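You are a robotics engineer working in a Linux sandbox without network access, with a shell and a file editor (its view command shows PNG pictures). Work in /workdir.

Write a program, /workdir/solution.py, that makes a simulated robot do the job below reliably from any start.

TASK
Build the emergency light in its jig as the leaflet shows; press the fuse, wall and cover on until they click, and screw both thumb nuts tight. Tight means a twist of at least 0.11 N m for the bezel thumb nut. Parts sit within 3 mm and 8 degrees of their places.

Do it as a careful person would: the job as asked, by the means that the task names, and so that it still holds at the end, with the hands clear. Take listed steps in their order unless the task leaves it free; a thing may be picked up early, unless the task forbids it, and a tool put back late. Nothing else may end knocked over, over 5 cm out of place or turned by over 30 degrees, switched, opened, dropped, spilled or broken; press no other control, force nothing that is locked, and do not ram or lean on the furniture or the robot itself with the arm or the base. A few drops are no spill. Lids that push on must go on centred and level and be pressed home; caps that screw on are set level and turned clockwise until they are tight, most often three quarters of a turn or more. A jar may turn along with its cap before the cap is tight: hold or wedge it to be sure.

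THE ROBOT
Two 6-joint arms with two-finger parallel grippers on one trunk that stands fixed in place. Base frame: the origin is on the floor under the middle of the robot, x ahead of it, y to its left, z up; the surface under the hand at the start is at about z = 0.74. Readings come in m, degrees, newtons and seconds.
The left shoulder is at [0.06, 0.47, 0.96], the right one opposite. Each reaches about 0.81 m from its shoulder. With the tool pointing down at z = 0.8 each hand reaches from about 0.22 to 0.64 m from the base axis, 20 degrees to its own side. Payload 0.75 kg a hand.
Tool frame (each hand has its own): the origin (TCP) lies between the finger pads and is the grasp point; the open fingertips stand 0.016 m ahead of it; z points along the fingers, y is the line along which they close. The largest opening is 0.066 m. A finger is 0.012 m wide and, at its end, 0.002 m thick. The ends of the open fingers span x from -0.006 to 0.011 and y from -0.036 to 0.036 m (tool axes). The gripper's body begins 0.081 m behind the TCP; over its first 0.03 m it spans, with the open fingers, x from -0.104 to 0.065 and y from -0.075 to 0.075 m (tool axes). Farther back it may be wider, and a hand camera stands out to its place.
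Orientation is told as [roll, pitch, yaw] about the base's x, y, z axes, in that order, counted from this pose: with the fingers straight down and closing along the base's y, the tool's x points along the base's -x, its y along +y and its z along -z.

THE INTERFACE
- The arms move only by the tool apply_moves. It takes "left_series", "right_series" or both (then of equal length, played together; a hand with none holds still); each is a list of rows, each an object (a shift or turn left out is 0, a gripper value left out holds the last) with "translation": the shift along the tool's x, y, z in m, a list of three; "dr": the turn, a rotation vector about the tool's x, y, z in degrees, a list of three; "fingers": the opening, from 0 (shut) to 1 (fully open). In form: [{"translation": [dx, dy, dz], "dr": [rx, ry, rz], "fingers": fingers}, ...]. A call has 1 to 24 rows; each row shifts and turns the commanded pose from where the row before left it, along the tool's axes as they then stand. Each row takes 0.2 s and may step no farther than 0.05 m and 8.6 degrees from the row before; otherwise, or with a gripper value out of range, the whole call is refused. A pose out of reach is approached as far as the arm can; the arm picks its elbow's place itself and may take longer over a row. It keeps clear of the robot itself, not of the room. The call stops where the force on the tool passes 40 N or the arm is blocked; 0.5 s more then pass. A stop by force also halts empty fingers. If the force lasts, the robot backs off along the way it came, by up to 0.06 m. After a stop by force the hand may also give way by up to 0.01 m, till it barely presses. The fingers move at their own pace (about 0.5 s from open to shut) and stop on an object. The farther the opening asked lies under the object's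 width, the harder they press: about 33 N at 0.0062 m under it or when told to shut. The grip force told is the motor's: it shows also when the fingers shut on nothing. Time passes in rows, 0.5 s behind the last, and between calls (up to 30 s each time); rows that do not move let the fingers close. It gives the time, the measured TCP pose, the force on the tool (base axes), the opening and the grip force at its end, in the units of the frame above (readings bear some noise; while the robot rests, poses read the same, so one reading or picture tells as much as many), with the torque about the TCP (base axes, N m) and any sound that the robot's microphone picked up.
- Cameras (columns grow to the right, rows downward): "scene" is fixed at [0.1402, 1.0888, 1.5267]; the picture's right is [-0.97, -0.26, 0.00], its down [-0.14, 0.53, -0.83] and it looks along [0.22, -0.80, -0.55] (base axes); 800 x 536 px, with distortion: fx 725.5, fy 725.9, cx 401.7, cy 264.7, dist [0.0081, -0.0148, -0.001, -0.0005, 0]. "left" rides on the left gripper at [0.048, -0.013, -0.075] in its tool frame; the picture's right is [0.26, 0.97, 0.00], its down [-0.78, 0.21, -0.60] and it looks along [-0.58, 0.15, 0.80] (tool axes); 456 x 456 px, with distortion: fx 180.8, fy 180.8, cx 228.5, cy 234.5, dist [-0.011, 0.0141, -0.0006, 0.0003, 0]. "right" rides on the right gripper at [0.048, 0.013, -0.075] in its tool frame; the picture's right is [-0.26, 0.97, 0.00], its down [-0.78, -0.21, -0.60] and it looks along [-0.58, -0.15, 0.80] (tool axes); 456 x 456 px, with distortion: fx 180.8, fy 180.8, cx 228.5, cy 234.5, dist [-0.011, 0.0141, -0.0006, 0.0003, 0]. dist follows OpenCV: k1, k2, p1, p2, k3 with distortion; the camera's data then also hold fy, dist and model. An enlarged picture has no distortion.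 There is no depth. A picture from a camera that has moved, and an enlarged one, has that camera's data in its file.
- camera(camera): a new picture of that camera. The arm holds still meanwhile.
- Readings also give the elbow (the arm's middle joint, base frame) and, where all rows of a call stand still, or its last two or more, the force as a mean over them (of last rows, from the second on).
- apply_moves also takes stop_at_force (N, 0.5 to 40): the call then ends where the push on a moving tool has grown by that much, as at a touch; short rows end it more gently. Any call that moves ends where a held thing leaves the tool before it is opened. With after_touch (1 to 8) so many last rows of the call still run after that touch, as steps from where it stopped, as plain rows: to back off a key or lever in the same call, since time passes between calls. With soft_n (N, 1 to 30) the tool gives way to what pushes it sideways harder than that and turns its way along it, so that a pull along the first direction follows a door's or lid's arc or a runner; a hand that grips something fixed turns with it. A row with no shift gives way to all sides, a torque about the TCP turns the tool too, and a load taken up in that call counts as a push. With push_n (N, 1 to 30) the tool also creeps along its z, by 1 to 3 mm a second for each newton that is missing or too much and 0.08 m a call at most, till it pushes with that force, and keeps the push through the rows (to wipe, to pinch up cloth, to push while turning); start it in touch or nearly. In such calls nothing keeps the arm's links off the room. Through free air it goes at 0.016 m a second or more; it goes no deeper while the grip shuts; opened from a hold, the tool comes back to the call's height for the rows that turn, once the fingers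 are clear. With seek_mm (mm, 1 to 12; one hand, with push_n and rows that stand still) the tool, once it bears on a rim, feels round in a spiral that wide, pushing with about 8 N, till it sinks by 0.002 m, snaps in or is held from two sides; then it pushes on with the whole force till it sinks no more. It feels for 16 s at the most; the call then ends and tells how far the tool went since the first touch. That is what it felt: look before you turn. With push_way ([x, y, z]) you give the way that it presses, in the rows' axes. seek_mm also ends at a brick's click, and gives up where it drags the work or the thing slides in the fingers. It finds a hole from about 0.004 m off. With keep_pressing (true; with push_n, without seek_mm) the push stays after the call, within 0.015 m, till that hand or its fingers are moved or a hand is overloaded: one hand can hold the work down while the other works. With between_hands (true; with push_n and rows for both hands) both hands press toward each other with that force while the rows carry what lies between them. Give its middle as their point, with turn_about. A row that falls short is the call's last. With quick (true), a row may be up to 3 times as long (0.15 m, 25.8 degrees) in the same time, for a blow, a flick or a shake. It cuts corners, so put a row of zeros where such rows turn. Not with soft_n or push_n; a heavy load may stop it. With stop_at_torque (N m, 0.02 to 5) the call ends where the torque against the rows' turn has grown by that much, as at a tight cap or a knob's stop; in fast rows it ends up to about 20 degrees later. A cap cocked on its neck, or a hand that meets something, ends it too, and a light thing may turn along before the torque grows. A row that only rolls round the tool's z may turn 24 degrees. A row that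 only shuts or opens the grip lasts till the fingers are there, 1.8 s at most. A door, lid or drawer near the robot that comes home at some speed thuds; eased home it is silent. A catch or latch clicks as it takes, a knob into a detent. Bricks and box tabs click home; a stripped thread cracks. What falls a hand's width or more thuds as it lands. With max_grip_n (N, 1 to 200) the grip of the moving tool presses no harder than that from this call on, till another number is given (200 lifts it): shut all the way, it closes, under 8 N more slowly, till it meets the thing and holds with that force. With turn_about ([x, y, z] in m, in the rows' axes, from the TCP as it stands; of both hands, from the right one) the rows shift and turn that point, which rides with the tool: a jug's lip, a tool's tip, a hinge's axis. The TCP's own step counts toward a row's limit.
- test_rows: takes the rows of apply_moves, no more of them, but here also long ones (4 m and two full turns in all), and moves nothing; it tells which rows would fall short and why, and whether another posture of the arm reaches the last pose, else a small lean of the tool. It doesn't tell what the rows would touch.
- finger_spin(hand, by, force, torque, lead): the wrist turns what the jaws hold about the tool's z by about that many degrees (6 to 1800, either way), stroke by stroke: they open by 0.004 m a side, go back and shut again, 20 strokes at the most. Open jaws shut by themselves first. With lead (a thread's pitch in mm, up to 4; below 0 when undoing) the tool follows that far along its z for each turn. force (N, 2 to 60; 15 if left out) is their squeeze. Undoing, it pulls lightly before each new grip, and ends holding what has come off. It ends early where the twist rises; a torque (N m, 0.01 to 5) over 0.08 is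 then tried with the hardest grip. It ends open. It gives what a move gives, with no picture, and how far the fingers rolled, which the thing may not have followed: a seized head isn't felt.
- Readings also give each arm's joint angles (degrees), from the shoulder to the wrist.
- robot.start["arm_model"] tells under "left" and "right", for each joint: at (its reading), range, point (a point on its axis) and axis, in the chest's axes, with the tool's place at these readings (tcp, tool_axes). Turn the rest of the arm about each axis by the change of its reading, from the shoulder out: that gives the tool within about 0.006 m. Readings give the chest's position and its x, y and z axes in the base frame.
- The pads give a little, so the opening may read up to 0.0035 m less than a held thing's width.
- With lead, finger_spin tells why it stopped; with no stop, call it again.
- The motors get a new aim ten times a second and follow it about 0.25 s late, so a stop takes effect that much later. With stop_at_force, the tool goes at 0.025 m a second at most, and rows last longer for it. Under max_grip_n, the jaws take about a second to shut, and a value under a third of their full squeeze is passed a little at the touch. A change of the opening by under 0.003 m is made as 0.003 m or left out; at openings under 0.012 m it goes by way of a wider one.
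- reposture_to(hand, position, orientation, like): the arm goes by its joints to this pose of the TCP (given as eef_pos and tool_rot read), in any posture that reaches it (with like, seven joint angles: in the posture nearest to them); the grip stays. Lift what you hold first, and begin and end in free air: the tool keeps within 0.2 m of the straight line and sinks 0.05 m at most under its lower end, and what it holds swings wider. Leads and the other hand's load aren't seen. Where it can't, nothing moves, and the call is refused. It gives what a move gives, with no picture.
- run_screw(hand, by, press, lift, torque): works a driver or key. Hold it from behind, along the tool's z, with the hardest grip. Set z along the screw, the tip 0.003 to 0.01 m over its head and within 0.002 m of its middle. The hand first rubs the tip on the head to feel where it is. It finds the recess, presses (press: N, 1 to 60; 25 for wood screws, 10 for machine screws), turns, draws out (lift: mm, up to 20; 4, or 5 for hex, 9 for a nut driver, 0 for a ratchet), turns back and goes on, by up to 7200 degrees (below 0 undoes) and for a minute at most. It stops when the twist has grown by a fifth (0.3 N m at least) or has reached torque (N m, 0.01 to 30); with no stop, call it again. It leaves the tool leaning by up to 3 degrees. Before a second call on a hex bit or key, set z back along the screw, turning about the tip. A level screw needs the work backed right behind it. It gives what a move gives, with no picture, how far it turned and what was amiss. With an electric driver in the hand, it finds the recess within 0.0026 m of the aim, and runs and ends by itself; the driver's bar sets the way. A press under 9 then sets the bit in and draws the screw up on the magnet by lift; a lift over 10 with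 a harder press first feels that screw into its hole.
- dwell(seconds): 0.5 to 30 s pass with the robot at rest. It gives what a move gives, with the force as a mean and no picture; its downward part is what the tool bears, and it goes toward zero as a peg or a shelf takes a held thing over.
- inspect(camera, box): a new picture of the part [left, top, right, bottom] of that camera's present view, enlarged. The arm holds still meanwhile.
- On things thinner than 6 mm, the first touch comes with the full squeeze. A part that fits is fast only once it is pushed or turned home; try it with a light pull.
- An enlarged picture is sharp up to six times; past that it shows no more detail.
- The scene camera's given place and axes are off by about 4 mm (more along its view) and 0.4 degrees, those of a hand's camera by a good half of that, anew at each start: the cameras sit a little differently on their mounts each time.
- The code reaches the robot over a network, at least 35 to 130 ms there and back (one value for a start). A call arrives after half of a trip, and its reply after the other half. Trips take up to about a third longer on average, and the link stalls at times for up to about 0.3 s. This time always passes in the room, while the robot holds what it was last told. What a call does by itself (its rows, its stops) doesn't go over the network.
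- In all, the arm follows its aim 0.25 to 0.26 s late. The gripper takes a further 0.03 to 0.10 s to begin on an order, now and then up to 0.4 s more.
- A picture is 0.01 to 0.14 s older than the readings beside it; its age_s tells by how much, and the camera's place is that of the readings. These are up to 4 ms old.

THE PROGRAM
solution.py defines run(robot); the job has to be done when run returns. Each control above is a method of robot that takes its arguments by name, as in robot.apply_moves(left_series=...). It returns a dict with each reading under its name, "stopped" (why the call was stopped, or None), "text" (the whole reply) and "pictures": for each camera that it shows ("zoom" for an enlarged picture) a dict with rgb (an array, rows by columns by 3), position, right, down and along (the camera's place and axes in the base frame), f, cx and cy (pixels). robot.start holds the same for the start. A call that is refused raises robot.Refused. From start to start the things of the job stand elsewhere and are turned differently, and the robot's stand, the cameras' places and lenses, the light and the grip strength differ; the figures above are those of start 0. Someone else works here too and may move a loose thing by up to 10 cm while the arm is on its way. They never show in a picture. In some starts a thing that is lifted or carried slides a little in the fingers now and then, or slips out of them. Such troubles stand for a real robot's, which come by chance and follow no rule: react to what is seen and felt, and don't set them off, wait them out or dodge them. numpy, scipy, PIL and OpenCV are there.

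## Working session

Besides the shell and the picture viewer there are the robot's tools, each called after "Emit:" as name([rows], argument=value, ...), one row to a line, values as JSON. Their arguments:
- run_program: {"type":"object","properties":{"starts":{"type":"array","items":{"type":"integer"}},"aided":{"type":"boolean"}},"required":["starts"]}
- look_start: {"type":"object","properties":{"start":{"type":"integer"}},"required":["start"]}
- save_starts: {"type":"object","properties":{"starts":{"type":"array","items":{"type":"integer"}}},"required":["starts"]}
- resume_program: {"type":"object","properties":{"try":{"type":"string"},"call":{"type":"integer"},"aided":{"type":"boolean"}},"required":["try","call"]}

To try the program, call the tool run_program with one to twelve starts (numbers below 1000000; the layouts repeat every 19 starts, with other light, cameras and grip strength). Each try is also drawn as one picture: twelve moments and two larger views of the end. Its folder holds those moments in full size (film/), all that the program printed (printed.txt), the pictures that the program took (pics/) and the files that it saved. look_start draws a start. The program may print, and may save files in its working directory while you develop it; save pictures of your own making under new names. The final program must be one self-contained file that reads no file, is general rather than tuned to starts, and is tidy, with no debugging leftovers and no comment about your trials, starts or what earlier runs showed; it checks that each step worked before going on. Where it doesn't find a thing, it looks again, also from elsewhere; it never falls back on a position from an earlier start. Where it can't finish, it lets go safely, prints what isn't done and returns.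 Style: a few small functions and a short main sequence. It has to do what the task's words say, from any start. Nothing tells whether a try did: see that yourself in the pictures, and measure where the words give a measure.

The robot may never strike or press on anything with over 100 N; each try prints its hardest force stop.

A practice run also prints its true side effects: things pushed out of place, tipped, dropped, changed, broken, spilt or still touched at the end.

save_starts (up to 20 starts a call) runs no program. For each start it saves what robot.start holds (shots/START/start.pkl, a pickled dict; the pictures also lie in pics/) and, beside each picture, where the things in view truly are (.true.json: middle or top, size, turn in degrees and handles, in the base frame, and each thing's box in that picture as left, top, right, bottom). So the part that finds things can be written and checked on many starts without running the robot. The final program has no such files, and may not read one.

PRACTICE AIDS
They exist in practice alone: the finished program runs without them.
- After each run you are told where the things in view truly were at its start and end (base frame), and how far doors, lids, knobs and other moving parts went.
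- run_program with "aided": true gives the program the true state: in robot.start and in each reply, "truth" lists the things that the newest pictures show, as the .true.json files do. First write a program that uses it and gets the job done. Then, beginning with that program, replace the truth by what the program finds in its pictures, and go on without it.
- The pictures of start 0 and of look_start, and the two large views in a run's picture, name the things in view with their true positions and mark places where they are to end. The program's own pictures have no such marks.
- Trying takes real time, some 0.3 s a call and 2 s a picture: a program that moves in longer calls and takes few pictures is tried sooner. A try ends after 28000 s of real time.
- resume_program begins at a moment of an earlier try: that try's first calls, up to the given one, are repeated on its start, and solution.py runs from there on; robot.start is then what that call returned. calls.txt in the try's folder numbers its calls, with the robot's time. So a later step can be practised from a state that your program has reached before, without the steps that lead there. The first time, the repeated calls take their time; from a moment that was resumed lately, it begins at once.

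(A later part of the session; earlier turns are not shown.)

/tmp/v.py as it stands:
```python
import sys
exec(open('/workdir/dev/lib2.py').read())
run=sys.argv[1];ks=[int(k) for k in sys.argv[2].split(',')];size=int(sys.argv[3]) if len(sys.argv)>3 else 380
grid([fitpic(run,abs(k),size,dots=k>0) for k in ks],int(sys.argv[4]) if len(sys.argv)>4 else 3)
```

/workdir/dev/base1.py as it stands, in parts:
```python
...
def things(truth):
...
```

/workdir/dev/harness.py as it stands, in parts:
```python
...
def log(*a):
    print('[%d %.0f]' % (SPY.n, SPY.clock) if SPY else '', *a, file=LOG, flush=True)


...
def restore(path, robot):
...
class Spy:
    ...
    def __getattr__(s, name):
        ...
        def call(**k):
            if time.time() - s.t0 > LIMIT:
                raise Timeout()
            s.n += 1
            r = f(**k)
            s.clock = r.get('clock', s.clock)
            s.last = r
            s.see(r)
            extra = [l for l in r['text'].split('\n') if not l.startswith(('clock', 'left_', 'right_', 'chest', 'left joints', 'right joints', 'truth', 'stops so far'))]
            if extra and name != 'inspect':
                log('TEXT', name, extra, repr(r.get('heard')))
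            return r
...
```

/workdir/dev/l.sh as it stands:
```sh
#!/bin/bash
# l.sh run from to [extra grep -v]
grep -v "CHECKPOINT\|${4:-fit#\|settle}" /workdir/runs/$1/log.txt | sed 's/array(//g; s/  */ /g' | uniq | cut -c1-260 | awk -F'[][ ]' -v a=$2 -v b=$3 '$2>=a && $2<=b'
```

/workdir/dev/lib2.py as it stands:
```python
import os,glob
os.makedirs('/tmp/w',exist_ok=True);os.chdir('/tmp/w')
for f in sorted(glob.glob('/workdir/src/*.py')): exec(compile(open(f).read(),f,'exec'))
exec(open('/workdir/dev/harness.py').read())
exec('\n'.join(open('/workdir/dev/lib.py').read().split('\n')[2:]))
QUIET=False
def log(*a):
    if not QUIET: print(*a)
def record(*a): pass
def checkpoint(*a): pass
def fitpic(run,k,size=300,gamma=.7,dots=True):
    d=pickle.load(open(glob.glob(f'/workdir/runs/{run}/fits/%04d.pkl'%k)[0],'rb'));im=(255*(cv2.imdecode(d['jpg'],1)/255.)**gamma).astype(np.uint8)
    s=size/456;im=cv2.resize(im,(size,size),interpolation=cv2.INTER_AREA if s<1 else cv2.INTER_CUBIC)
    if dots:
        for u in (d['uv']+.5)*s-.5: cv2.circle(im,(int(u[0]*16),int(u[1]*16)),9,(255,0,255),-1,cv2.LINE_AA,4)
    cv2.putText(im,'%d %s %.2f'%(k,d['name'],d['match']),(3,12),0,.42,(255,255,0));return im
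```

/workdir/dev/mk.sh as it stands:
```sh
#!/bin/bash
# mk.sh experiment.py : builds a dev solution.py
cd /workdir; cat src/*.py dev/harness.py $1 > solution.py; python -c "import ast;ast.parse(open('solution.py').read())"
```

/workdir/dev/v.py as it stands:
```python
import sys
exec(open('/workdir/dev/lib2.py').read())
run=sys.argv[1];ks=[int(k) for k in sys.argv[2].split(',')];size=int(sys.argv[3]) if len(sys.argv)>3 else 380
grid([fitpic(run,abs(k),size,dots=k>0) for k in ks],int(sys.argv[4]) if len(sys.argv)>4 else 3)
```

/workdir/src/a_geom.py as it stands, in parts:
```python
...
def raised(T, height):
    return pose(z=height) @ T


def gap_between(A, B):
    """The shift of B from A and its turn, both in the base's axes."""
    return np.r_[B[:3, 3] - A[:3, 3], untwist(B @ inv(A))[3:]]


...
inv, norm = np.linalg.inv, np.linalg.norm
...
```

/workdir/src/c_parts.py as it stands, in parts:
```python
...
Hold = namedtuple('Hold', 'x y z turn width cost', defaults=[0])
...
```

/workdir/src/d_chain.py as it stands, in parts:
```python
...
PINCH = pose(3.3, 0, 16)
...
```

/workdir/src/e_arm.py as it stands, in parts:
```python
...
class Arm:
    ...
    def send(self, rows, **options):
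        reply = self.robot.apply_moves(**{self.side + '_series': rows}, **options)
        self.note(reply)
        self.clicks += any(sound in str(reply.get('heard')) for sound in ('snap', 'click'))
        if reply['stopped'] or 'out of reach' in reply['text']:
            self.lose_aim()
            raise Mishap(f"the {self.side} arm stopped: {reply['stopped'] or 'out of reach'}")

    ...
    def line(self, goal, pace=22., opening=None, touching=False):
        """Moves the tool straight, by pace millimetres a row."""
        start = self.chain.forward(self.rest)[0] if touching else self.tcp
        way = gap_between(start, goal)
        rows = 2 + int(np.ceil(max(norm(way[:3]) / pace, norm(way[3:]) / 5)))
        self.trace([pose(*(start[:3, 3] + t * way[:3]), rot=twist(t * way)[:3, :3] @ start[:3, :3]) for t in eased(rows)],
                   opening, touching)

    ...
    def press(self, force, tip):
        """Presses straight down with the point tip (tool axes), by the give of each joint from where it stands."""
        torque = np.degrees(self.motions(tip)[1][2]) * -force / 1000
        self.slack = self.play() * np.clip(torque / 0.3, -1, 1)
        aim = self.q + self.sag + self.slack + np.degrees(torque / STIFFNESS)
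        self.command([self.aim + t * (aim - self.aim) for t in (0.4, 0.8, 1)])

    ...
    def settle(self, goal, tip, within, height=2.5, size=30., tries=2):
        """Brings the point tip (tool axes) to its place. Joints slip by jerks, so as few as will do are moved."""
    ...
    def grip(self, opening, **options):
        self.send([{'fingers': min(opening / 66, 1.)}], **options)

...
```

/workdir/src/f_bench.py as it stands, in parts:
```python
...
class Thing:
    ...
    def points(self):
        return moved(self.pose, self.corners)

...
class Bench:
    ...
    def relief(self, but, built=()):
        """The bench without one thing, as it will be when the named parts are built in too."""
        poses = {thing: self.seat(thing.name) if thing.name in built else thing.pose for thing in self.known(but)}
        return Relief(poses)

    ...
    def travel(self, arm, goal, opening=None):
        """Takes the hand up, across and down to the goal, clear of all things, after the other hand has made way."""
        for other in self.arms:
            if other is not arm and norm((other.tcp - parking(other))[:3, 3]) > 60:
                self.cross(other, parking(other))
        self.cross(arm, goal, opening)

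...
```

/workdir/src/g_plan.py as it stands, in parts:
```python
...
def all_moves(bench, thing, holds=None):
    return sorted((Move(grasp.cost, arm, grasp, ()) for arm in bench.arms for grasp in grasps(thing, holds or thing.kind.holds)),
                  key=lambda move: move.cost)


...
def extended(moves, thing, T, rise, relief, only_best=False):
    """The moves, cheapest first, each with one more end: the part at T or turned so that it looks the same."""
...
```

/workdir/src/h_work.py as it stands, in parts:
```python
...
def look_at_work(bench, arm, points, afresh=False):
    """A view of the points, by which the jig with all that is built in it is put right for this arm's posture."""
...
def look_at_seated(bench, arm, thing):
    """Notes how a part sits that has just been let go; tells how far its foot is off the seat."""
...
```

```bash
cd /workdir; dev/l.sh 025_start0 0 999 'settle'; python dev/v.py 025_start0 -1,-2,4
```

```text
[337 456] fit#0 work m=0.67 n=627 d=[ 0.33 -0.14 -0.5 -0.23 -0.02 -0.27]
[340 460] before [-0.58 1.86 -3.12 0.29 0.28 0.08] [6.0, -3.7, -5.0] 48.099999999999994 0.1
[341 465] open [-0.35 1.32 -1.09 0.19 0.19 0.12] [3.8, -1.9, -6.2] 51.9 0.0
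[342 465] fit#1 work m=0.47 n=589 d=[ 0.93 -0.31 1.4 0.3 0.05 0.07]
[343 467] 8 [-0.11 2.95 -4.02 0.34 0.49 0.06] [3.4, -2.8, 9.6] 51.9 0.1
[344 468] 13 [-0.1 3.05 -4.02 0.34 0.49 0.16] [4.2, -3.9, 14.7] 52.1 0.0
[345 469] 18 [ 0.07 3.06 -4.03 0.43 0.58 0.21] [-3.7, 2.7, 18.9] 52.1 0.1
[346 470] 22 [ 0.1 3.07 -4.06 0.53 0.77 0.23] [-6.5, 3.4, 20.7] 52.1 0.1
[347 471] 26 [ 0.3 3.18 -4.17 0.62 0.77 0.33] [-5.6, 3.5, 26.5] 52.1 0.1
[348 472] 29 [ 0.27 3.3 -4.18 0.72 0.87 0.39] [-7.8, 6.0, 25.7] 52.1 0.0
[349 474] 32 [ 0.27 3.5 -4.18 0.72 0.86 0.39] [5.1, -4.5, 32.2] 52.1 0.0
[350 475] 34 [ 0.38 3.4 -4.18 0.72 0.87 0.49] [-4.3, 2.4, 31.7] 52.1 0.0
[351 475] fit#2 work m=0.59 n=593 d=[-1.25 0.26 -0.54 0.09 -0.08 0.01]
[355 479] fit#3 work m=0.46 n=1107 d=[ 0.16 0.4 -0.01 0.02 0.03 0.16]
[355 479] fit#4 seated wall m=0.77 n=674 d=[ 0.18 -0.04 0. -0.11 0.1 0.01]
[355 479] seated [(0.77, [ 0.18, -0.04, 0. , -0.11, 0.1 , 0.01])), (0.78, [ 0.19, -0.04, 0.01, -0.11, 0.1 , 0.01])), (0.78, [ 0.19, -0.06, 0.02, -0.13, 0.09, 0.01]))] ([474., 20., 786.]), 'yaw', -90.0, 'tilt', 0, [0.758, 0.814]) ([474., 20., 767.]), 'yaw', -90
```

View /tmp/a.png

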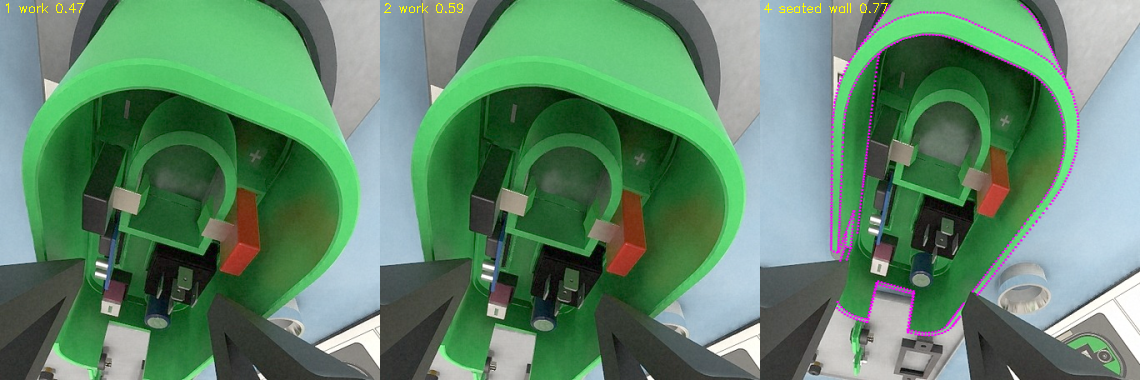

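```bash
cd /workdir; grep -c TEXT runs/025_start0/log.txt runs/024_start0/log.txt runs/023_start0/log.txt; grep TEXT runs/024_start0/log.txt runs/023_start0/log.txt; sed -n '335,356p' runs/025_start0/calls.txt; cat runs/025_start0/printed.txt | head -20; ls runs/025_start0
```

```text
runs/025_start0/log.txt:0
runs/024_start0/log.txt:1
runs/023_start0/log.txt:1
runs/024_start0/log.txt:[420 582] TEXT apply_moves ['heard: snap'] 'snap'
runs/023_start0/log.txt:[260 349] TEXT apply_moves ['heard: snap'] 'snap'
335 454.6 s inspect
336 456.1 s apply_moves
337 456.2 s inspect
338 457.8 s apply_moves
339 458.7 s apply_moves
340 459.7 s apply_moves
341 465.3 s apply_moves
342 465.3 s inspect
343 466.7 s apply_moves
344 467.9 s apply_moves
345 469.0 s apply_moves
346 470.2 s apply_moves
347 471.4 s apply_moves
348 472.5 s apply_moves
349 473.7 s apply_moves
350 474.9 s apply_moves
351 474.9 s inspect
352 476.4 s apply_moves
353 477.3 s apply_moves
354 479.1 s apply_moves
355 479.1 s inspect
END calls 355 clock 479.1 real 25 cpu 3
calls.txt
film
film.png
fits
log.txt
pics
printed.txt
solution.py
```

```bash
cd /workdir; sed -i "s/if extra and name != 'inspect':/if (extra and name != 'inspect') or r.get('heard'):/" dev/harness.py
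cat > dev/exp12.py <<'E'
LIMIT=400
def dev_run(robot):
    bench,_,_=restore('/workdir/runs/024_start0/ck_socket.pkl',robot)
    thing=bench.things['wall']
    move = extended(all_moves(bench, thing, [Hold(0,0,45,0,52)]), thing, thing.pose, 20, bench.relief(thing), True)[0]
    arm, tip, spot = move.arm, PINCH[:3, 3], inv(thing.pose) @ move.ends[0] @ move.grasp.tool
    log(move.grasp.tool)
    def tell(t): log('    ', t, gap_between(thing.pose @ spot @ PINCH, arm.tcp @ PINCH), arm.reply[arm.side + '_ft_force'], arm.gap,arm.reply[arm.side + '_grip_force'])
    def tr():
        r=robot.inspect(camera=arm.side,box=[0,0,455,455]);log([(t['name'],t['foot_top_z'],t['tilt']) for t in r['truth'] if 'wall' in t['name'] or 'chas' in t['name']], r['text'][:300] if 0 else '')
    bench.travel(arm, raised(thing.pose @ spot, 35), 46)
    look_at_work(bench, arm, thing.points(), afresh=True)
    arm.line(raised(thing.pose @ spot, 2))
    arm.settle(raised(thing.pose @ spot, 0), tip, 1, 2)
    tell('before');tr();arm.send([{'fingers':1.,'translation':[0,0,1e-5]},{},{}]);tell('open');tr()
    for force in (2,4,6,8, 13, 18, 22, 26, 29):
        if arm.clicks == 0:
            arm.press(force, tip);tell(force);tr()
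    arm.line(raised(arm.tcp, 12), 4, touching=True);tell('up');tr()
    arm.line(raised(arm.tcp, -14), 4);tell('down');tr()
    arm.press(0,tip);arm.grip(46)
    arm.line(raised(arm.tcp, 40), 12, touching=True)
    look_at_seated(bench,arm,thing)
E
dev/mk.sh dev/exp12.py
```

```text
(no output)
```

Emit:
resume_program(try="024_start0", call=335, aided=true)

```text
start 0: the program ran to its end; ended at 486 s after 33 calls; force stops 0; side effects: none; picture: runs/026_start0/film.png
truly, at the start (base frame, m): light chassis middle [0.346, 0.35, 0.759], turned -90.0 degrees; heat sink middle [0.335, 0.009, 0.75], turned -120.0 degrees; lamp lens middle [0.412, 0.204, 0.75], turned -90.0 degrees; reflector cup middle [0.49, 0.236, 0.756], turned -90.0 degrees; led module middle [0.639, 0.294, 0.748], turned 173.0 degrees; reflector cup middle [0.575, -0.04, 0.752], turned 43.0 degrees; led module middle [0.549, 0.195, 0.752], turned 0.0 degrees; lens bezel middle [0.538, -0.22, 0.75], turned -84.0 degrees; red battery contact middle [0.376, -0.154, 0.763], turned -84.0 degrees; black battery contact middle [0.308, -0.161, 0.763], turned -84.0 degrees; changeover relay middle [0.321, -0.217, 0.762], turned -84.0 degrees; charger board middle [0.384, -0.21, 0.757], turned -84.0 degrees; capacitor middle [0.327, -0.274, 0.757], turned -84.0 degrees; switch panel middle [0.46, -0.165, 0.761], turned -84.0 degrees; housing wall middle [0.454, 0.35, 0.772], turned -90.0 degrees; lamp cover middle [0.562, 0.35, 0.785], turned -90.0 degrees
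truly, at the end (base frame, m): light chassis middle [0.473, 0.02, 0.767], turned -90.0 degrees; heat sink middle [0.335, 0.009, 0.75], turned -120.0 degrees; lamp lens middle [0.412, 0.204, 0.75], turned -90.0 degrees; reflector cup middle [0.49, 0.236, 0.756], turned -90.0 degrees; led module middle [0.639, 0.294, 0.748], turned 173.0 degrees; reflector cup middle [0.575, -0.04, 0.752], turned 43.0 degrees; led module middle [0.549, 0.195, 0.752], turned 0.0 degrees; lens bezel middle [0.536, -0.22, 0.75], turned -84.0 degrees; red battery contact middle [0.494, 0.043, 0.777], turned -91.0 degrees; black battery contact middle [0.454, 0.043, 0.777], turned 89.0 degrees; changeover relay middle [0.487, 0.009, 0.776], turned -90.0 degrees; charger board middle [0.452, 0.008, 0.771], turned -90.0 degrees; capacitor middle [0.487, -0.028, 0.771], turned -118.0 degrees; switch panel middle [0.458, -0.166, 0.761], turned -84.0 degrees; socket panel middle [0.462, -0.238, 0.761], turned -84.0 degrees; housing wall middle [0.473, 0.02, 0.786], turned -91.0 degrees
END calls 368 clock 486.0 real 36 cpu 2
```

```bash
cd /workdir; dev/l.sh 026_start0 0 999 'settle'
```

```text
[335 0] [[-0.91 0. 0.42 -3.77]
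[337 456] fit#0 work m=0.65 n=631 d=[ 0.37 -0.1 -0.26 -0.13 -0.01 -0.29]
[339 459] before [ 0.13 -0.29 -2.07 -0.04 0.21 0.48] [-0.2, -0.5, 3.1] 46.0 0.0
[340 459] [('light chassis', [0.752, 0.782], 0), ('housing wall', [0.758, 0.814], 0)] 
[341 465] open [ 0.47 -0.3 -2.29 -0.04 0.49 0.75] [-8.2, 7.2, 3.5] 54.9 0.0
[342 465] [('light chassis', [0.752, 0.782], 0), ('housing wall', [0.758, 0.815], 0)] 
[343 466] 2 [ 0.55 -0.19 -2.3 -0.04 0.58 0.71] [-10.3, 8.1, 6.9] 54.9 0.1
[344 466] [('light chassis', [0.752, 0.782], 0), ('housing wall', [0.758, 0.814], 0)] 
[345 467] 4 [ 0.85 -0.18 -2.65 0.06 0.86 0.69] [-1.0, -0.6, 8.2] 54.9 0.0
[346 467] [('light chassis', [0.752, 0.782], 0), ('housing wall', [0.758, 0.814], 0)] 
[347 468] 6 [ 1. -0.19 -2.56 0.06 1.04 0.7 ] [-9.9, 7.5, 9.6] 54.9 0.1
[348 468] [('light chassis', [0.752, 0.782], 0), ('housing wall', [0.758, 0.814], 0)] 
[349 470] 8 [ 1.37 -0.07 -2.32 0.26 1.41 0.64] [-10.0, 7.9, 11.9] 55.1 0.0
[350 470] [('light chassis', [0.752, 0.783], 0), ('housing wall', [0.758, 0.815], 1)] 
[351 471] 13 [ 1.24 0.03 -2.33 0.26 1.5 0.6 ] [3.1, -2.5, 17.6] 55.1 0.0
[352 471] [('light chassis', [0.752, 0.783], 0), ('housing wall', [0.758, 0.815], 1)] 
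[353 472] 18 [ 1.21 0.05 -2.26 0.46 1.5 0.5 ] [-2.6, 1.3, 22.4] 55.1 0.1
[354 472] [('light chassis', [0.752, 0.783], 0), ('housing wall', [0.758, 0.815], 0)] 
[355 473] 22 [ 1.1 0.17 -2.27 0.56 1.5 0.4 ] [-5.2, 3.0, 23.3] 55.300000000000004 0.1
[356 473] [('light chassis', [0.752, 0.782], 0), ('housing wall', [0.758, 0.815], 0)] 
[357 475] 26 [ 0.99 0.18 -2.38 0.65 1.5 0.4 ] [-2.7, 0.1, 27.8] 55.300000000000004 0.1
[358 475] [('light chassis', [0.752, 0.782], 0), ('housing wall', [0.758, 0.814], 0)] 
[359 476] 29 [ 0.88 0.28 -2.29 0.66 1.5 0.3 ] [-1.7, -0.3, 30.6] 55.300000000000004 0.0
[360 476] [('light chassis', [0.752, 0.782], 0), ('housing wall', [0.758, 0.814], 0)] 
[361 480] up [ 0.31 2.54 0.98 1.16 2.32 -0.06] [3.7, -3.4, -9.2] 55.5 0.1
[362 480] [('light chassis', [0.753, 0.789], 2), ('housing wall', [0.76, 0.821], 2)] 
[363 482] down [ 0.28 0.56 -1.91 0.47 1.95 0.2 ] [-3.3, 4.0, 8.9] 55.5 0.2
[364 482] [('light chassis', [0.752, 0.783], 0), ('housing wall', [0.758, 0.815], 0)] 
[368 486] fit#1 work m=0.45 n=1076 d=[-0.69 -0.06 0.18 -0.01 0.04 -0.02]
[368 486] fit#2 seated wall m=0.82 n=648 d=[ 0.05 0.03 0.49 0.14 -0. -0.11]
[368 486] seated [(0.82, [ 0.05, 0.03, 0.49, 0.14, -0. , -0.11])), (0.82, [ 0.06, 0.03, 0.57, 0.16, -0.01, -0.12])), (0.82, [ 0.07, 0.03, 0.57, 0.16, -0.02, -0.12]))] ([473., 20., 786.]), 'yaw', -91.0, 'tilt', 0, [0.758, 0.814]) ([473., 20., 767.]), 'yaw', -90
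```

```bash
cd /workdir; grep "fit#.*work" runs/023_start0/log.txt | tail -9;  python dev/v.py 023_start0 -31,-33,-35,-37,-39,-45; python - <<'E'
from PIL import Image
import glob
print(glob.glob('/workdir/runs/00[2-6]*/pics/*zoom*')[:5], glob.glob('/workdir/dev/*.png'),glob.glob('/workdir/pics/*')[:10])
E
```

```text
[307 422]   fit#29 work m=0.71 n=677 d=[ 0.77 -0.22  0.41  0.09  0.05  0.21]
[311 427]   fit#31 work m=0.70 n=646 d=[-0.23 -0.44 -0.05  0.   -0.    0.05]
[321 442]   fit#33 work m=0.69 n=510 d=[-0.36 -0.35  0.01  0.04  0.03 -0.16]
[331 456]   fit#35 work m=0.70 n=622 d=[ 0.08 -0.03 -0.11  0.   -0.   -0.08]
[341 471]   fit#37 work m=0.69 n=603 d=[ 0.02 -0.09 -0.01 -0.02  0.02 -0.01]
[351 486]   fit#39 work m=0.69 n=525 d=[-0.02  0.11  0.27  0.04  0.01 -0.01]
[361 500]   fit#41 work m=0.70 n=577 d=[-0.09  0.27 -0.37 -0.01 -0.01  0.04]
[371 515]   fit#43 work m=0.69 n=523 d=[-0.78 -1.63 -0.07  0.01  0.04 -0.55]
[381 530]   fit#45 work m=0.68 n=523 d=[-0.35  0.01  0.03  0.04  0.01 -0.14]
['/workdir/runs/004_start17/pics/011_zoom.png', '/workdir/runs/004_start17/pics/021_zoom.png', '/workdir/runs/004_start17/pics/007_zoom.json', '/workdir/runs/004_start17/pics/024_zoom.json', '/workdir/runs/004_start17/pics/012_zoom.json'] [] []
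```

View /tmp/a.png

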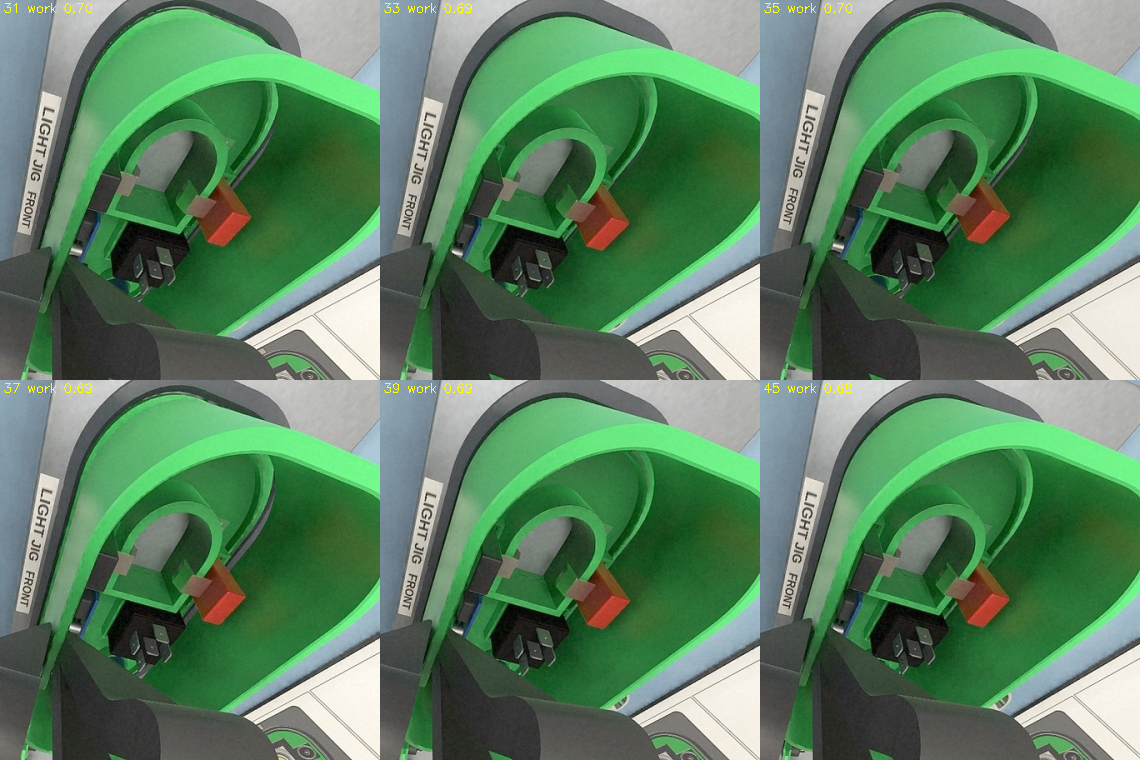

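```bash
cd /workdir; cat > dev/exp12.py <<'E'
LIMIT=400
def dev_run(robot):
    bench,_,_=restore('/workdir/runs/024_start0/ck_socket.pkl',robot)
    thing=bench.things['wall'];arm=bench.arms[0]
    log(arm.reply['left_eef_pos'],robot.start['left_eef_pos'],arm.reply['clock'],robot.start['clock'],robot.start.get('heard'))
    look_at_seated(bench,arm,thing)
E
dev/mk.sh dev/exp12.py
```

```text
(no output)
```

Emit:
resume_program(try="024_start0", call=335, aided=true)

```text
start 0: the program ran to its end; ended at 455 s after 1 calls; force stops 0; side effects: none; picture: runs/027_start0/film.png
truly, at the start (base frame, m): light chassis middle [0.346, 0.35, 0.759], turned -90.0 degrees; heat sink middle [0.335, 0.009, 0.75], turned -120.0 degrees; lamp lens middle [0.412, 0.204, 0.75], turned -90.0 degrees; reflector cup middle [0.49, 0.236, 0.756], turned -90.0 degrees; led module middle [0.639, 0.294, 0.748], turned 173.0 degrees; reflector cup middle [0.575, -0.04, 0.752], turned 43.0 degrees; led module middle [0.549, 0.195, 0.752], turned 0.0 degrees; lens bezel middle [0.538, -0.22, 0.75], turned -84.0 degrees; red battery contact middle [0.376, -0.154, 0.763], turned -84.0 degrees; black battery contact middle [0.308, -0.161, 0.763], turned -84.0 degrees; changeover relay middle [0.321, -0.217, 0.762], turned -84.0 degrees; charger board middle [0.384, -0.21, 0.757], turned -84.0 degrees; capacitor middle [0.327, -0.274, 0.757], turned -84.0 degrees; switch panel middle [0.46, -0.165, 0.761], turned -84.0 degrees; housing wall middle [0.454, 0.35, 0.772], turned -90.0 degrees; lamp cover middle [0.562, 0.35, 0.785], turned -90.0 degrees
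truly, at the end (base frame, m): light chassis middle [0.474, 0.02, 0.767], turned -90.0 degrees; heat sink middle [0.335, 0.009, 0.75], turned -120.0 degrees; lamp lens middle [0.412, 0.204, 0.75], turned -90.0 degrees; reflector cup middle [0.49, 0.236, 0.756], turned -90.0 degrees; led module middle [0.639, 0.294, 0.748], turned 173.0 degrees; reflector cup middle [0.575, -0.04, 0.752], turned 43.0 degrees; led module middle [0.549, 0.195, 0.752], turned 0.0 degrees; lens bezel middle [0.536, -0.22, 0.75], turned -84.0 degrees; red battery contact middle [0.494, 0.043, 0.777], turned -90.0 degrees; black battery contact middle [0.454, 0.043, 0.777], turned 90.0 degrees; changeover relay middle [0.488, 0.009, 0.776], turned -90.0 degrees; charger board middle [0.453, 0.008, 0.771], turned -90.0 degrees; capacitor middle [0.488, -0.028, 0.771], turned -118.0 degrees; switch panel middle [0.458, -0.166, 0.761], turned -84.0 degrees; socket panel middle [0.462, -0.238, 0.761], turned -84.0 degrees; housing wall middle [0.474, 0.02, 0.786], turned -90.0 degrees
END calls 336 clock 0 real 1 cpu 1
```

```bash
cd /workdir; dev/l.sh 027_start0 0 999 'settle'
```

```text
[335 0] [0.4781, 0.0294, 0.8585] [0.4783, 0.0294, 0.8581] 454.4 454.6 None
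[336 0] fit#0 work m=0.42 n=1050 d=[ 0.01 -0.16 0.29 -0.04 0.02 -0.25]
[336 0] fit#1 seated wall m=0.85 n=633 d=[0.16 0.11 0.12 0.02 0. 0.19]
[336 0] seated [(0.85, [0.16, 0.11, 0.12, 0.02, 0. , 0.19])), (0.85, [0.16, 0.1 , 0.14, 0. , 0. , 0.2 ])), (0.85, [ 0.18, 0.13, 0.14, 0.04, -0.02, 0.19]))] ([474., 20., 786.]), 'yaw', -90.0, 'tilt', 0, [0.758, 0.814]) ([474., 20., 767.]), 'yaw', -90.0, 'tilt',
```

```bash
cd /workdir && ls && wc -l src/*.py dev/*.py && cat src/a_geom.py src/c_parts.py
```

```text
dev
pics
runs
shots
solution.py
src
start0
   127 src/a_geom.py
   245 src/b_vision.py
   173 src/c_parts.py
   130 src/d_chain.py
   182 src/e_arm.py
   253 src/f_bench.py
   105 src/g_plan.py
   193 src/h_work.py
    11 dev/an1.py
    12 dev/an10.py
    12 dev/an11.py
     7 dev/an12.py
    10 dev/an13.py
    27 dev/an2.py
    44 dev/an3.py
    11 dev/an4.py
    28 dev/an5.py
    15 dev/an6.py
    25 dev/an7.py
    11 dev/an8.py
     8 dev/an9.py
    28 dev/base0.py
    19 dev/base1.py
    55 dev/bundle.py
    54 dev/exp1.py
    20 dev/exp10.py
    12 dev/exp11.py
     6 dev/exp12.py
    61 dev/exp2.py
     7 dev/exp3.py
     7 dev/exp4.py
    20 dev/exp5.py
    20 dev/exp6.py
    11 dev/exp7.py
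    12 dev/exp8.py
    33 dev/exp9.py
    50 dev/fing.py
    29 dev/handobs.py
   132 dev/harness.py
    32 dev/jigs.py
    15 dev/leaf.py
    58 dev/lib.py
    16 dev/lib2.py
    12 dev/mont.py
    20 dev/partviews.py
   111 dev/pm.py
    18 dev/refine.py
     8 dev/t1.py
    23 dev/t2.py
    16 dev/t3.py
    28 dev/t5.py
    22 dev/t6.py
    17 dev/t7.py
    13 dev/t8.py
    21 dev/t9.py
     4 dev/v.py
  2639 total
from collections import namedtuple
from functools import lru_cache
from itertools import islice

import cv2
import numpy as np
from scipy.spatial.transform import Rotation


# ---------------------------------------------------------------- poses (4 x 4, mm and degrees)

def pose(x=0., y=0., z=0., yaw=0., rot=None):
    T = np.eye(4)
    T[:3, :3] = Rotation.from_euler('z', yaw, degrees=True).as_matrix() if rot is None else rot
    T[:3, 3] = x, y, z
    return T


def twist(v):
    """The pose of a shift v[:3] and a rotation vector v[3:]."""
    return pose(*v[:3], rot=Rotation.from_rotvec(v[3:], degrees=True).as_matrix())


def untwist(T):
    return np.r_[T[:3, 3], Rotation.from_matrix(T[:3, :3]).as_rotvec(degrees=True)]


def moved(T, points):
    return np.asarray(points, float) @ T[:3, :3].T + T[:3, 3]


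def raised(T, height):
    return pose(z=height) @ T


def gap_between(A, B):
    """The shift of B from A and its turn, both in the base's axes."""
    return np.r_[B[:3, 3] - A[:3, 3], untwist(B @ inv(A))[3:]]


def carried(cov, X):
    """The covariance of a twist of the frame X, told for the frame that X is given in."""
    R = X[:3, :3]
    A = np.block([[R, np.radians(np.cross(X[:3, 3], R.T).T)], [0 * R, R]])
    return A @ cov @ A.T


def yaw_of(T):
    return np.degrees(np.arctan2(T[1, 0], T[0, 0]))


def wrap(angle):
    return (angle + 180) % 360 - 180


def unit(v):
    return v / (np.linalg.norm(v, axis=-1, keepdims=True) + 1e-12)


inv, norm = np.linalg.inv, np.linalg.norm


# ---------------------------------------------------------------- shapes

def rect(w, d, r=0., r_right=None):
    """A counter-clockwise outline with rounded corners."""
    if not r and not r_right:
        return np.array([[w, d], [-w, d], [-w, -d], [w, -d]]) / 2
    r_right = r if r_right is None else r_right
    points = []
    for k, (sx, sy, q) in enumerate([(1, 1, r_right), (-1, 1, r), (-1, -1, r), (1, -1, r_right)]):
        a = np.radians(90 * k + np.linspace(0, 90, 10 if q else 1))
        points.append(np.c_[sx * (w / 2 - q) + q * np.cos(a), sy * (d / 2 - q) + q * np.sin(a)])
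    return np.vstack(points)


def disc(d, n=36):
    a = np.arange(n) * 2 * np.pi / n
    return np.c_[np.cos(a), np.sin(a)] * d / 2


class Shape:
    """Triangles that hide things, and edges with the normals of the faces on both sides."""

    def __init__(self, tris, edges, normals):
        self.tris, self.edges, self.normals = tris, edges, normals

    def __add__(self, other):
        return Shape(*(np.concatenate(p) for p in zip(vars(self).values(), vars(other).values())))

    def at(self, T):
        return Shape(moved(T, self.tris), moved(T, self.edges), self.normals @ T[:3, :3].T)

    def hiding_only(self):
        return Shape(self.tris, self.edges[:0], self.normals[:0])

    def corners(self):
        return np.unique(np.r_[self.tris.reshape(-1, 3), self.edges[:, 0]].round(1), axis=0)


NOTHING = Shape(np.zeros((0, 3, 3)), np.zeros((0, 2, 3)), np.zeros((0, 2, 3)))


def loft(rings, x=0., y=0.):
    """The surface through (outline, height) rings; an outline of None closes it."""
    full = next(o for o, _ in rings if o is not None)
    V = np.array([np.c_[(0 * full + full.mean(0) if o is None else o) + (x, y), z + np.zeros(len(full))]
                  for o, z in rings])
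    W = np.roll(V, -1, 1)
    N = unit(np.cross(W[1:] - V[:-1], V[1:] - W[:-1]))
    padded = np.pad(N, ((1, 1), (0, 0), (0, 0)))
    tris = np.r_[np.stack([V[:-1], W[:-1], W[1:]], 2), np.stack([V[:-1], W[1:], V[1:]], 2)]
    edges = np.r_[np.stack([V, W], 2), np.stack([W[:-1], W[1:]], 2)]
    normals = np.r_[np.stack([padded[:-1], padded[1:]], 2), np.stack([N, np.roll(N, -1, 1)], 2)]
    return Shape(tris.reshape(-1, 3, 3), edges.reshape(-1, 2, 3), normals.reshape(-1, 2, 3))


def block(outline, z0, z1, x=0., y=0.):
    return loft([(None, z0), (outline, z0), (outline, z1), (None, z1)], x, y)


def tube(outer, inner, z0, z1, x=0., y=0.):
    return loft([(outer, z0), (outer, z1), (inner, z1), (inner, z0)], x, y)


def lathe(profile, x=0., y=0.):
    return loft([(disc(d) if d else None, z) for d, z in profile], x, y)


# ---------------------------------------------------------------- the parts (origin in the middle of the foot)

FACING_FRONT = twist([0, 0, 0, 90, 0, 0])


def body(grown=0.):
    return rect(138 + 2 * grown, 77 + 2 * grown, 30 + grown, 19.8 + grown)


def pocket(w, d, z0, z1, x=0., y=0., wall=2., lead=1.):
    """A socket with a lead-in; round where d is None."""
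    ring = (lambda g: disc(w + 2 * g)) if d is None else (lambda g: rect(w + 2 * g, d + 2 * g))
    return loft([(ring(wall), z0), (ring(wall), z1), (ring(lead), z1), (ring(0), z1 - lead), (ring(0), z0)], x, y)


def nest(w, d, h):
    return tube(disc(w + 2.4), disc(w), 0, h) if d is None else tube(rect(w + 2.4, d + 2.4), rect(w, d), 0, h)


def both_ends(make, x):
    return make(-x) + make(x)


def jig_shape():
    rim = loft([(body(5.8), 12), (body(5.8), 17.3), (body(1.8), 17.3), (body(0.4), 15.9), (body(0.4), 12)])
    return block(rect(174, 110.6, 7.5), 1.7, 12) + rim + block(rect(70, 8.7), 12, 12.1, 0, -50.7)


def chassis_shape():
    lip = loft([(body(-3.9), 6), (body(-3.9), 9.3), (body(-5.1), 10.5), (body(-5.4), 10.5), (body(-5.4), 6)])
    tower = tube(rect(40.4, 36, 17.99, 0), rect(34, 29.6, 14.79, 0), 6, 30, -28.15)
    return (block(body(), 0, 6) + lip + tower
            + pocket(14.7, 8.7, 6, 16.1, -22.9, 25.5) + pocket(14.7, 8.7, 6, 16.1, -22.9, -25.5)
            + pocket(28.6, 28.6, 6, 15.1, 11.05, 14.05) + pocket(34.7, 6.6, 6, 14, 12.05, -18.95)
            + pocket(16.65, None, 6, 15.1, 48.1, 14.05) + pocket(13.6, 11.6, 6, 15, 50.1, -14.95))


def wall_shape():
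    def path(g):
        o, w, d = body(g), 69 + g, 38.5 + g
        notch = np.array([-14.01, -14, 14, 14.01])
        return np.vstack([o[:30], np.c_[28 + notch, [-d] * 4], o[30:], np.c_[[w] * 4, notch]])
    top = np.full(48, 55.5)
    top[[31, 32, 45, 46]] = 21.7
    return loft([(path(0), 0), (path(0), top), (path(-3.4), top), (path(-3.4), 0)])


def cover_shape():
    post = [(11.5, 6), (11.5, 66.6), (4.8, 66.6), (4.8, 82), (2.8, 83), (0, 83)]
    rim = loft([(rect(90, 50.2), 6), (rect(90, 50.2), 19.6), (rect(86.6, 46.6), 19.6), (rect(84.7, 44.7), 18.6),
                (rect(84.7, 44.7), 15.8), (None, 15.8)])
    return block(body(-3.9), 0, 4) + block(body(), 4, 6) + rim + both_ends(lambda x: lathe(post, x), 56)


def contact_shape():
    hook = block(rect(8, 2), 14, 26, 0, -14).hiding_only()
    return block(rect(13.7, 7.8), 0, 38) + block(rect(8, 9), 25.6, 26, 0, -8.5) + hook


def relay_shape():
    pins = [(-8, 0, 0.8, 6.3), (0, 0, 0.8, 6.3), (8.5, 0, 6.3, 0.8), (0, 8.4, 6.3, 0.8), (0, -8.4, 6.3, 0.8)]
    return sum((block(rect(w, d), 25, 37, x, y).hiding_only() for x, y, w, d in pins), block(rect(27.9, 27.2), 0, 24.8))


def board_shape():
    can = [(5.6, 0.3), (5.6, 6.2), (0, 6.2)]
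    return (block(rect(34, 5.9), 0, 8) + block(rect(34, 1.6), 8, 26, 0, 0.5) + block(rect(10.5, 5.5), 12.2, 22.3, -8.4, -3)
            + (lathe(can, 4, 20.9) + lathe(can, 11.5, 20.9)).at(FACING_FRONT))


def panel_shape(z, face, back):
    insert = lathe([(face, 3.7), (face, 5.9), (0, 5.9)], 0, z) + lathe([(0, -12.1), (back, -12.1), (back, -3.7)], 0, z)
    return (block(rect(27.4, 3.1), 0, 34) + block(rect(33.9, 1.6), 0, 29, 0, 2.9) + block(rect(33.9, 1.6), 0, 29, 0, -2.9)
            + insert.at(FACING_FRONT))


def sink_shape():
    return block(rect(84, 44), 0, 16) + both_ends(lambda x: pocket(24.7, None, 16, 20, x, wall=1.05), 20.5)


def lens_shape():
    """Clear: it hides nothing, and its bosses show through."""
    solid = block(rect(84, 43.7), 5, 13.4) + both_ends(lambda x: lathe([(32, 0), (0, 0)], x), 20.5)
    return Shape(solid.tris[:0], solid.edges, solid.normals)


def bezel_shape():
    def ear(x):
        return block(rect(19, 19.8), 8.2, 11.8, np.sign(x) * 55.5) + lathe([(6.2, 11.81), (0, 11.81)], x)
    return loft([(rect(91.8, 51.8), 0), (rect(91.8, 51.8), 12), (rect(76, 36), 12), (rect(76, 36), 8)]) + both_ends(ear, 56)


def leaflet_shape():
    return loft([(None, 0)] + [(rect(420, 1), z) for z in range(0, 298, 9)]).at(pose(z=8) @ twist([0, 0, 0, -32, 0, 0]))


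# A hold: where the fingertips are, the turn of the closing line from the part's y, the width between the fingers,
# and how much worse it is than the best.
Hold = namedtuple('Hold', 'x y z turn width cost', defaults=[0])
Kind = namedtuple('Kind', 'shape period holds')
ROUND = 15
KINDS = {
    'jig': Kind(jig_shape(), 360, []),
    'leaflet': Kind(leaflet_shape(), 360, []),
    'chassis': Kind(chassis_shape(), 360, [Hold(-17, 0, 18.5, 0, 36), Hold(-28.15, 0, 17.5, 90, 40.4)]),
    'contact': Kind(contact_shape(), 360, [Hold(0, 0, 27, 90, 13.7), Hold(0, 0, 28.5, 0, 7.8)]),
    'board': Kind(board_shape(), 360, [Hold(-7, -2.2, 14, 0, 7.1)]),
    'relay': Kind(relay_shape(), 360, [Hold(0, 0, 12, 0, 27.2), Hold(0, 0, 12, 90, 27.9)]),
    'fuse': Kind(block(rect(12.8, 10.7), 0, 22.3) + block(rect(12.8, 10.7), 22.3, 23.8), 180,
                 [Hold(0, 0, 13, 0, 10.7), Hold(0, 0, 13, 90, 12.8)]),
    'capacitor': Kind(lathe([(0, 0), (16, 0), (16, 25.2), (14.4, 26), (12.1, 26), (12.1, 26.05), (0, 26.05)]), ROUND,
                      [Hold(0, 0, 13, 0, 16)]),
    'wall': Kind(wall_shape(), 360, [Hold(0, -36.8, 38, 0, 3.4), Hold(0, 36.8, 38, 0, 3.4), Hold(-67.3, 0, 38, 90, 3.4, 8)]),
    'switch': Kind(panel_shape(17.4, 22.7, 18.1), 360, [Hold(0, 0, 29.5, 0, 3.1)]),
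    'socket': Kind(panel_shape(15.2, 14.1, 9.3), 360, [Hold(0, 0, 24.5, 0, 7.4)]),
    'cover': Kind(cover_shape(), 360, [Hold(x, 0, 8, 0, 50.2, abs(x) / 18) for x in (0, -18, 18)]
                  + [Hold(x, 0, 35, turn, 11.5, 14) for x in (-56, 56) for turn in (45, 90, 135)]),
    'sink': Kind(sink_shape(), 180, [Hold(x, 0, 6, 0, 44, abs(x) / 12) for x in (0, -12, 12)]),
    'led': Kind(lathe([(0, 0), (24, 0), (24, 14), (23, 14.5), (15.7, 14.5), (15.7, 16), (0, 16)]), ROUND,
                [Hold(0, 0, 6, 0, 24)]),
    'cup': Kind(lathe([(35.2, 0), (37.1, 13.7), (39.1, 24), (35.5, 24), (30.6, 14), (29.7, 0)]), ROUND,
                [Hold(0, 0, 10, 0, 38)]),
    'lens': Kind(lens_shape(), 180, [Hold(x, 0, 5, 0, 43.7, abs(x) / 24) for x in (0, -12, 12, -24, 24)]),
    'bezel': Kind(bezel_shape(), 180, [Hold(x, 0, 2.5, 0, 51.8, abs(x) / 24) for x in (0, -12, 12, -24, 24)]
                  + [Hold(x, 0, 3, 90, 27, 14) for x in (-51.5, 51.5)]),
    'nut': Kind(lathe([(0, 0), (8.9, 0), (8.9, 8.1), (17.8, 8.1), (17.8, 18.9), (15.6, 20), (5.6, 20), (5.6, 8)]), ROUND,
                [Hold(0, 0, 8, 0, 17.8)]),
}

# The tray of small parts: the place of each, and the nest that keeps it upright.
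KIT = {
    'black contact': (-84.4, -66, nest(16.4, 10.4, 8)), 'relay': (-27, -66, NOTHING),
    'capacitor': (30.3, -66, nest(18.4, None, 5)), 'fuse': (82.4, -66, nest(15.4, 13.4, 5)),
    'red contact': (-84.4, 0.3, nest(16.4, 10.4, 8)), 'board': (-26.6, -0.3, nest(36.4, 7.2, 7)),
    'right nut': (34.3, 0, NOTHING), 'left nut': (84.4, 0, NOTHING),
    'switch': (-63.5, 72, nest(36.4, 9.6, 5)), 'socket': (8, 72, nest(36.4, 9.6, 5)),
}
KINDS['nests'] = Kind(sum((shape.at(pose(x, y)) for x, y, shape in KIT.values()), NOTHING), 360, [])

# The leaflet's steps: what each part goes on, its seat there, the depth that it slides in, and the height from
# which it has to come straight down.
Step = namedtuple('Step', 'base seat entry drop')
STEPS = {
    'chassis': Step('jig', pose(0, 0, 12), 5.3, 5),
    'black contact': Step('chassis', pose(-22.9, -25.5, 6, 180), 10.1, 24),
    'red contact': Step('chassis', pose(-22.9, 25.5, 6), 10.1, 24),
    'board': Step('chassis', pose(12.05, -18.95, 6), 8, 24),
    'relay': Step('chassis', pose(11.05, 14.05, 6), 9.1, 24),
    'fuse': Step('chassis', pose(50.1, -14.95, 6), 9, 10),
    'capacitor': Step('chassis', pose(48.1, 14.05, 6), 9.1, 10),
    'wall': Step('chassis', pose(0, 0, 6), 4.5, 38),
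    'socket': Step('wall', pose(67.3, 0, 21.7, 90), 33.8, 34),
    'switch': Step('wall', pose(28, -36.8, 21.7), 33.8, 34),
    'cover': Step('wall', pose(0, 0, 51.5), 4, 5),
    'sink': Step('cover', pose(0, 0, 15.8), 3.8, 10),
    'left led': Step('sink', pose(-20.5, 0, 16), 4, 10),
    'right led': Step('sink', pose(20.5, 0, 16), 4, 16),
    'left cup': Step('sink', pose(-20.5, 0, 16), 14.5, 16),
    'right cup': Step('sink', pose(20.5, 0, 16), 14.5, 24),
    'lens': Step('cover', pose(0, 0, 50.8), 5, 30),
    'bezel': Step('cover', pose(0, 0, 58.4), 16.4, 17),
    'left nut': Step('cover', pose(-56, 0, 70.2), 12.8, 13),
    'right nut': Step('cover', pose(56, 0, 70.2), 12.8, 13),
}

# Where the fingertips press on the parts that click; the open fingers bear on both long sides of the wall.
PRESSES = {
    'fuse': [Hold(0, 0, 23.8, turn, 0) for turn in (0, 45, 90, 135)],
    'wall': [Hold(0, 0, 51, 0, 66)],
    'cover': [Hold(0, 0, 15.8, turn, 0) for turn in (0, 45, 90, 135)],
}
```

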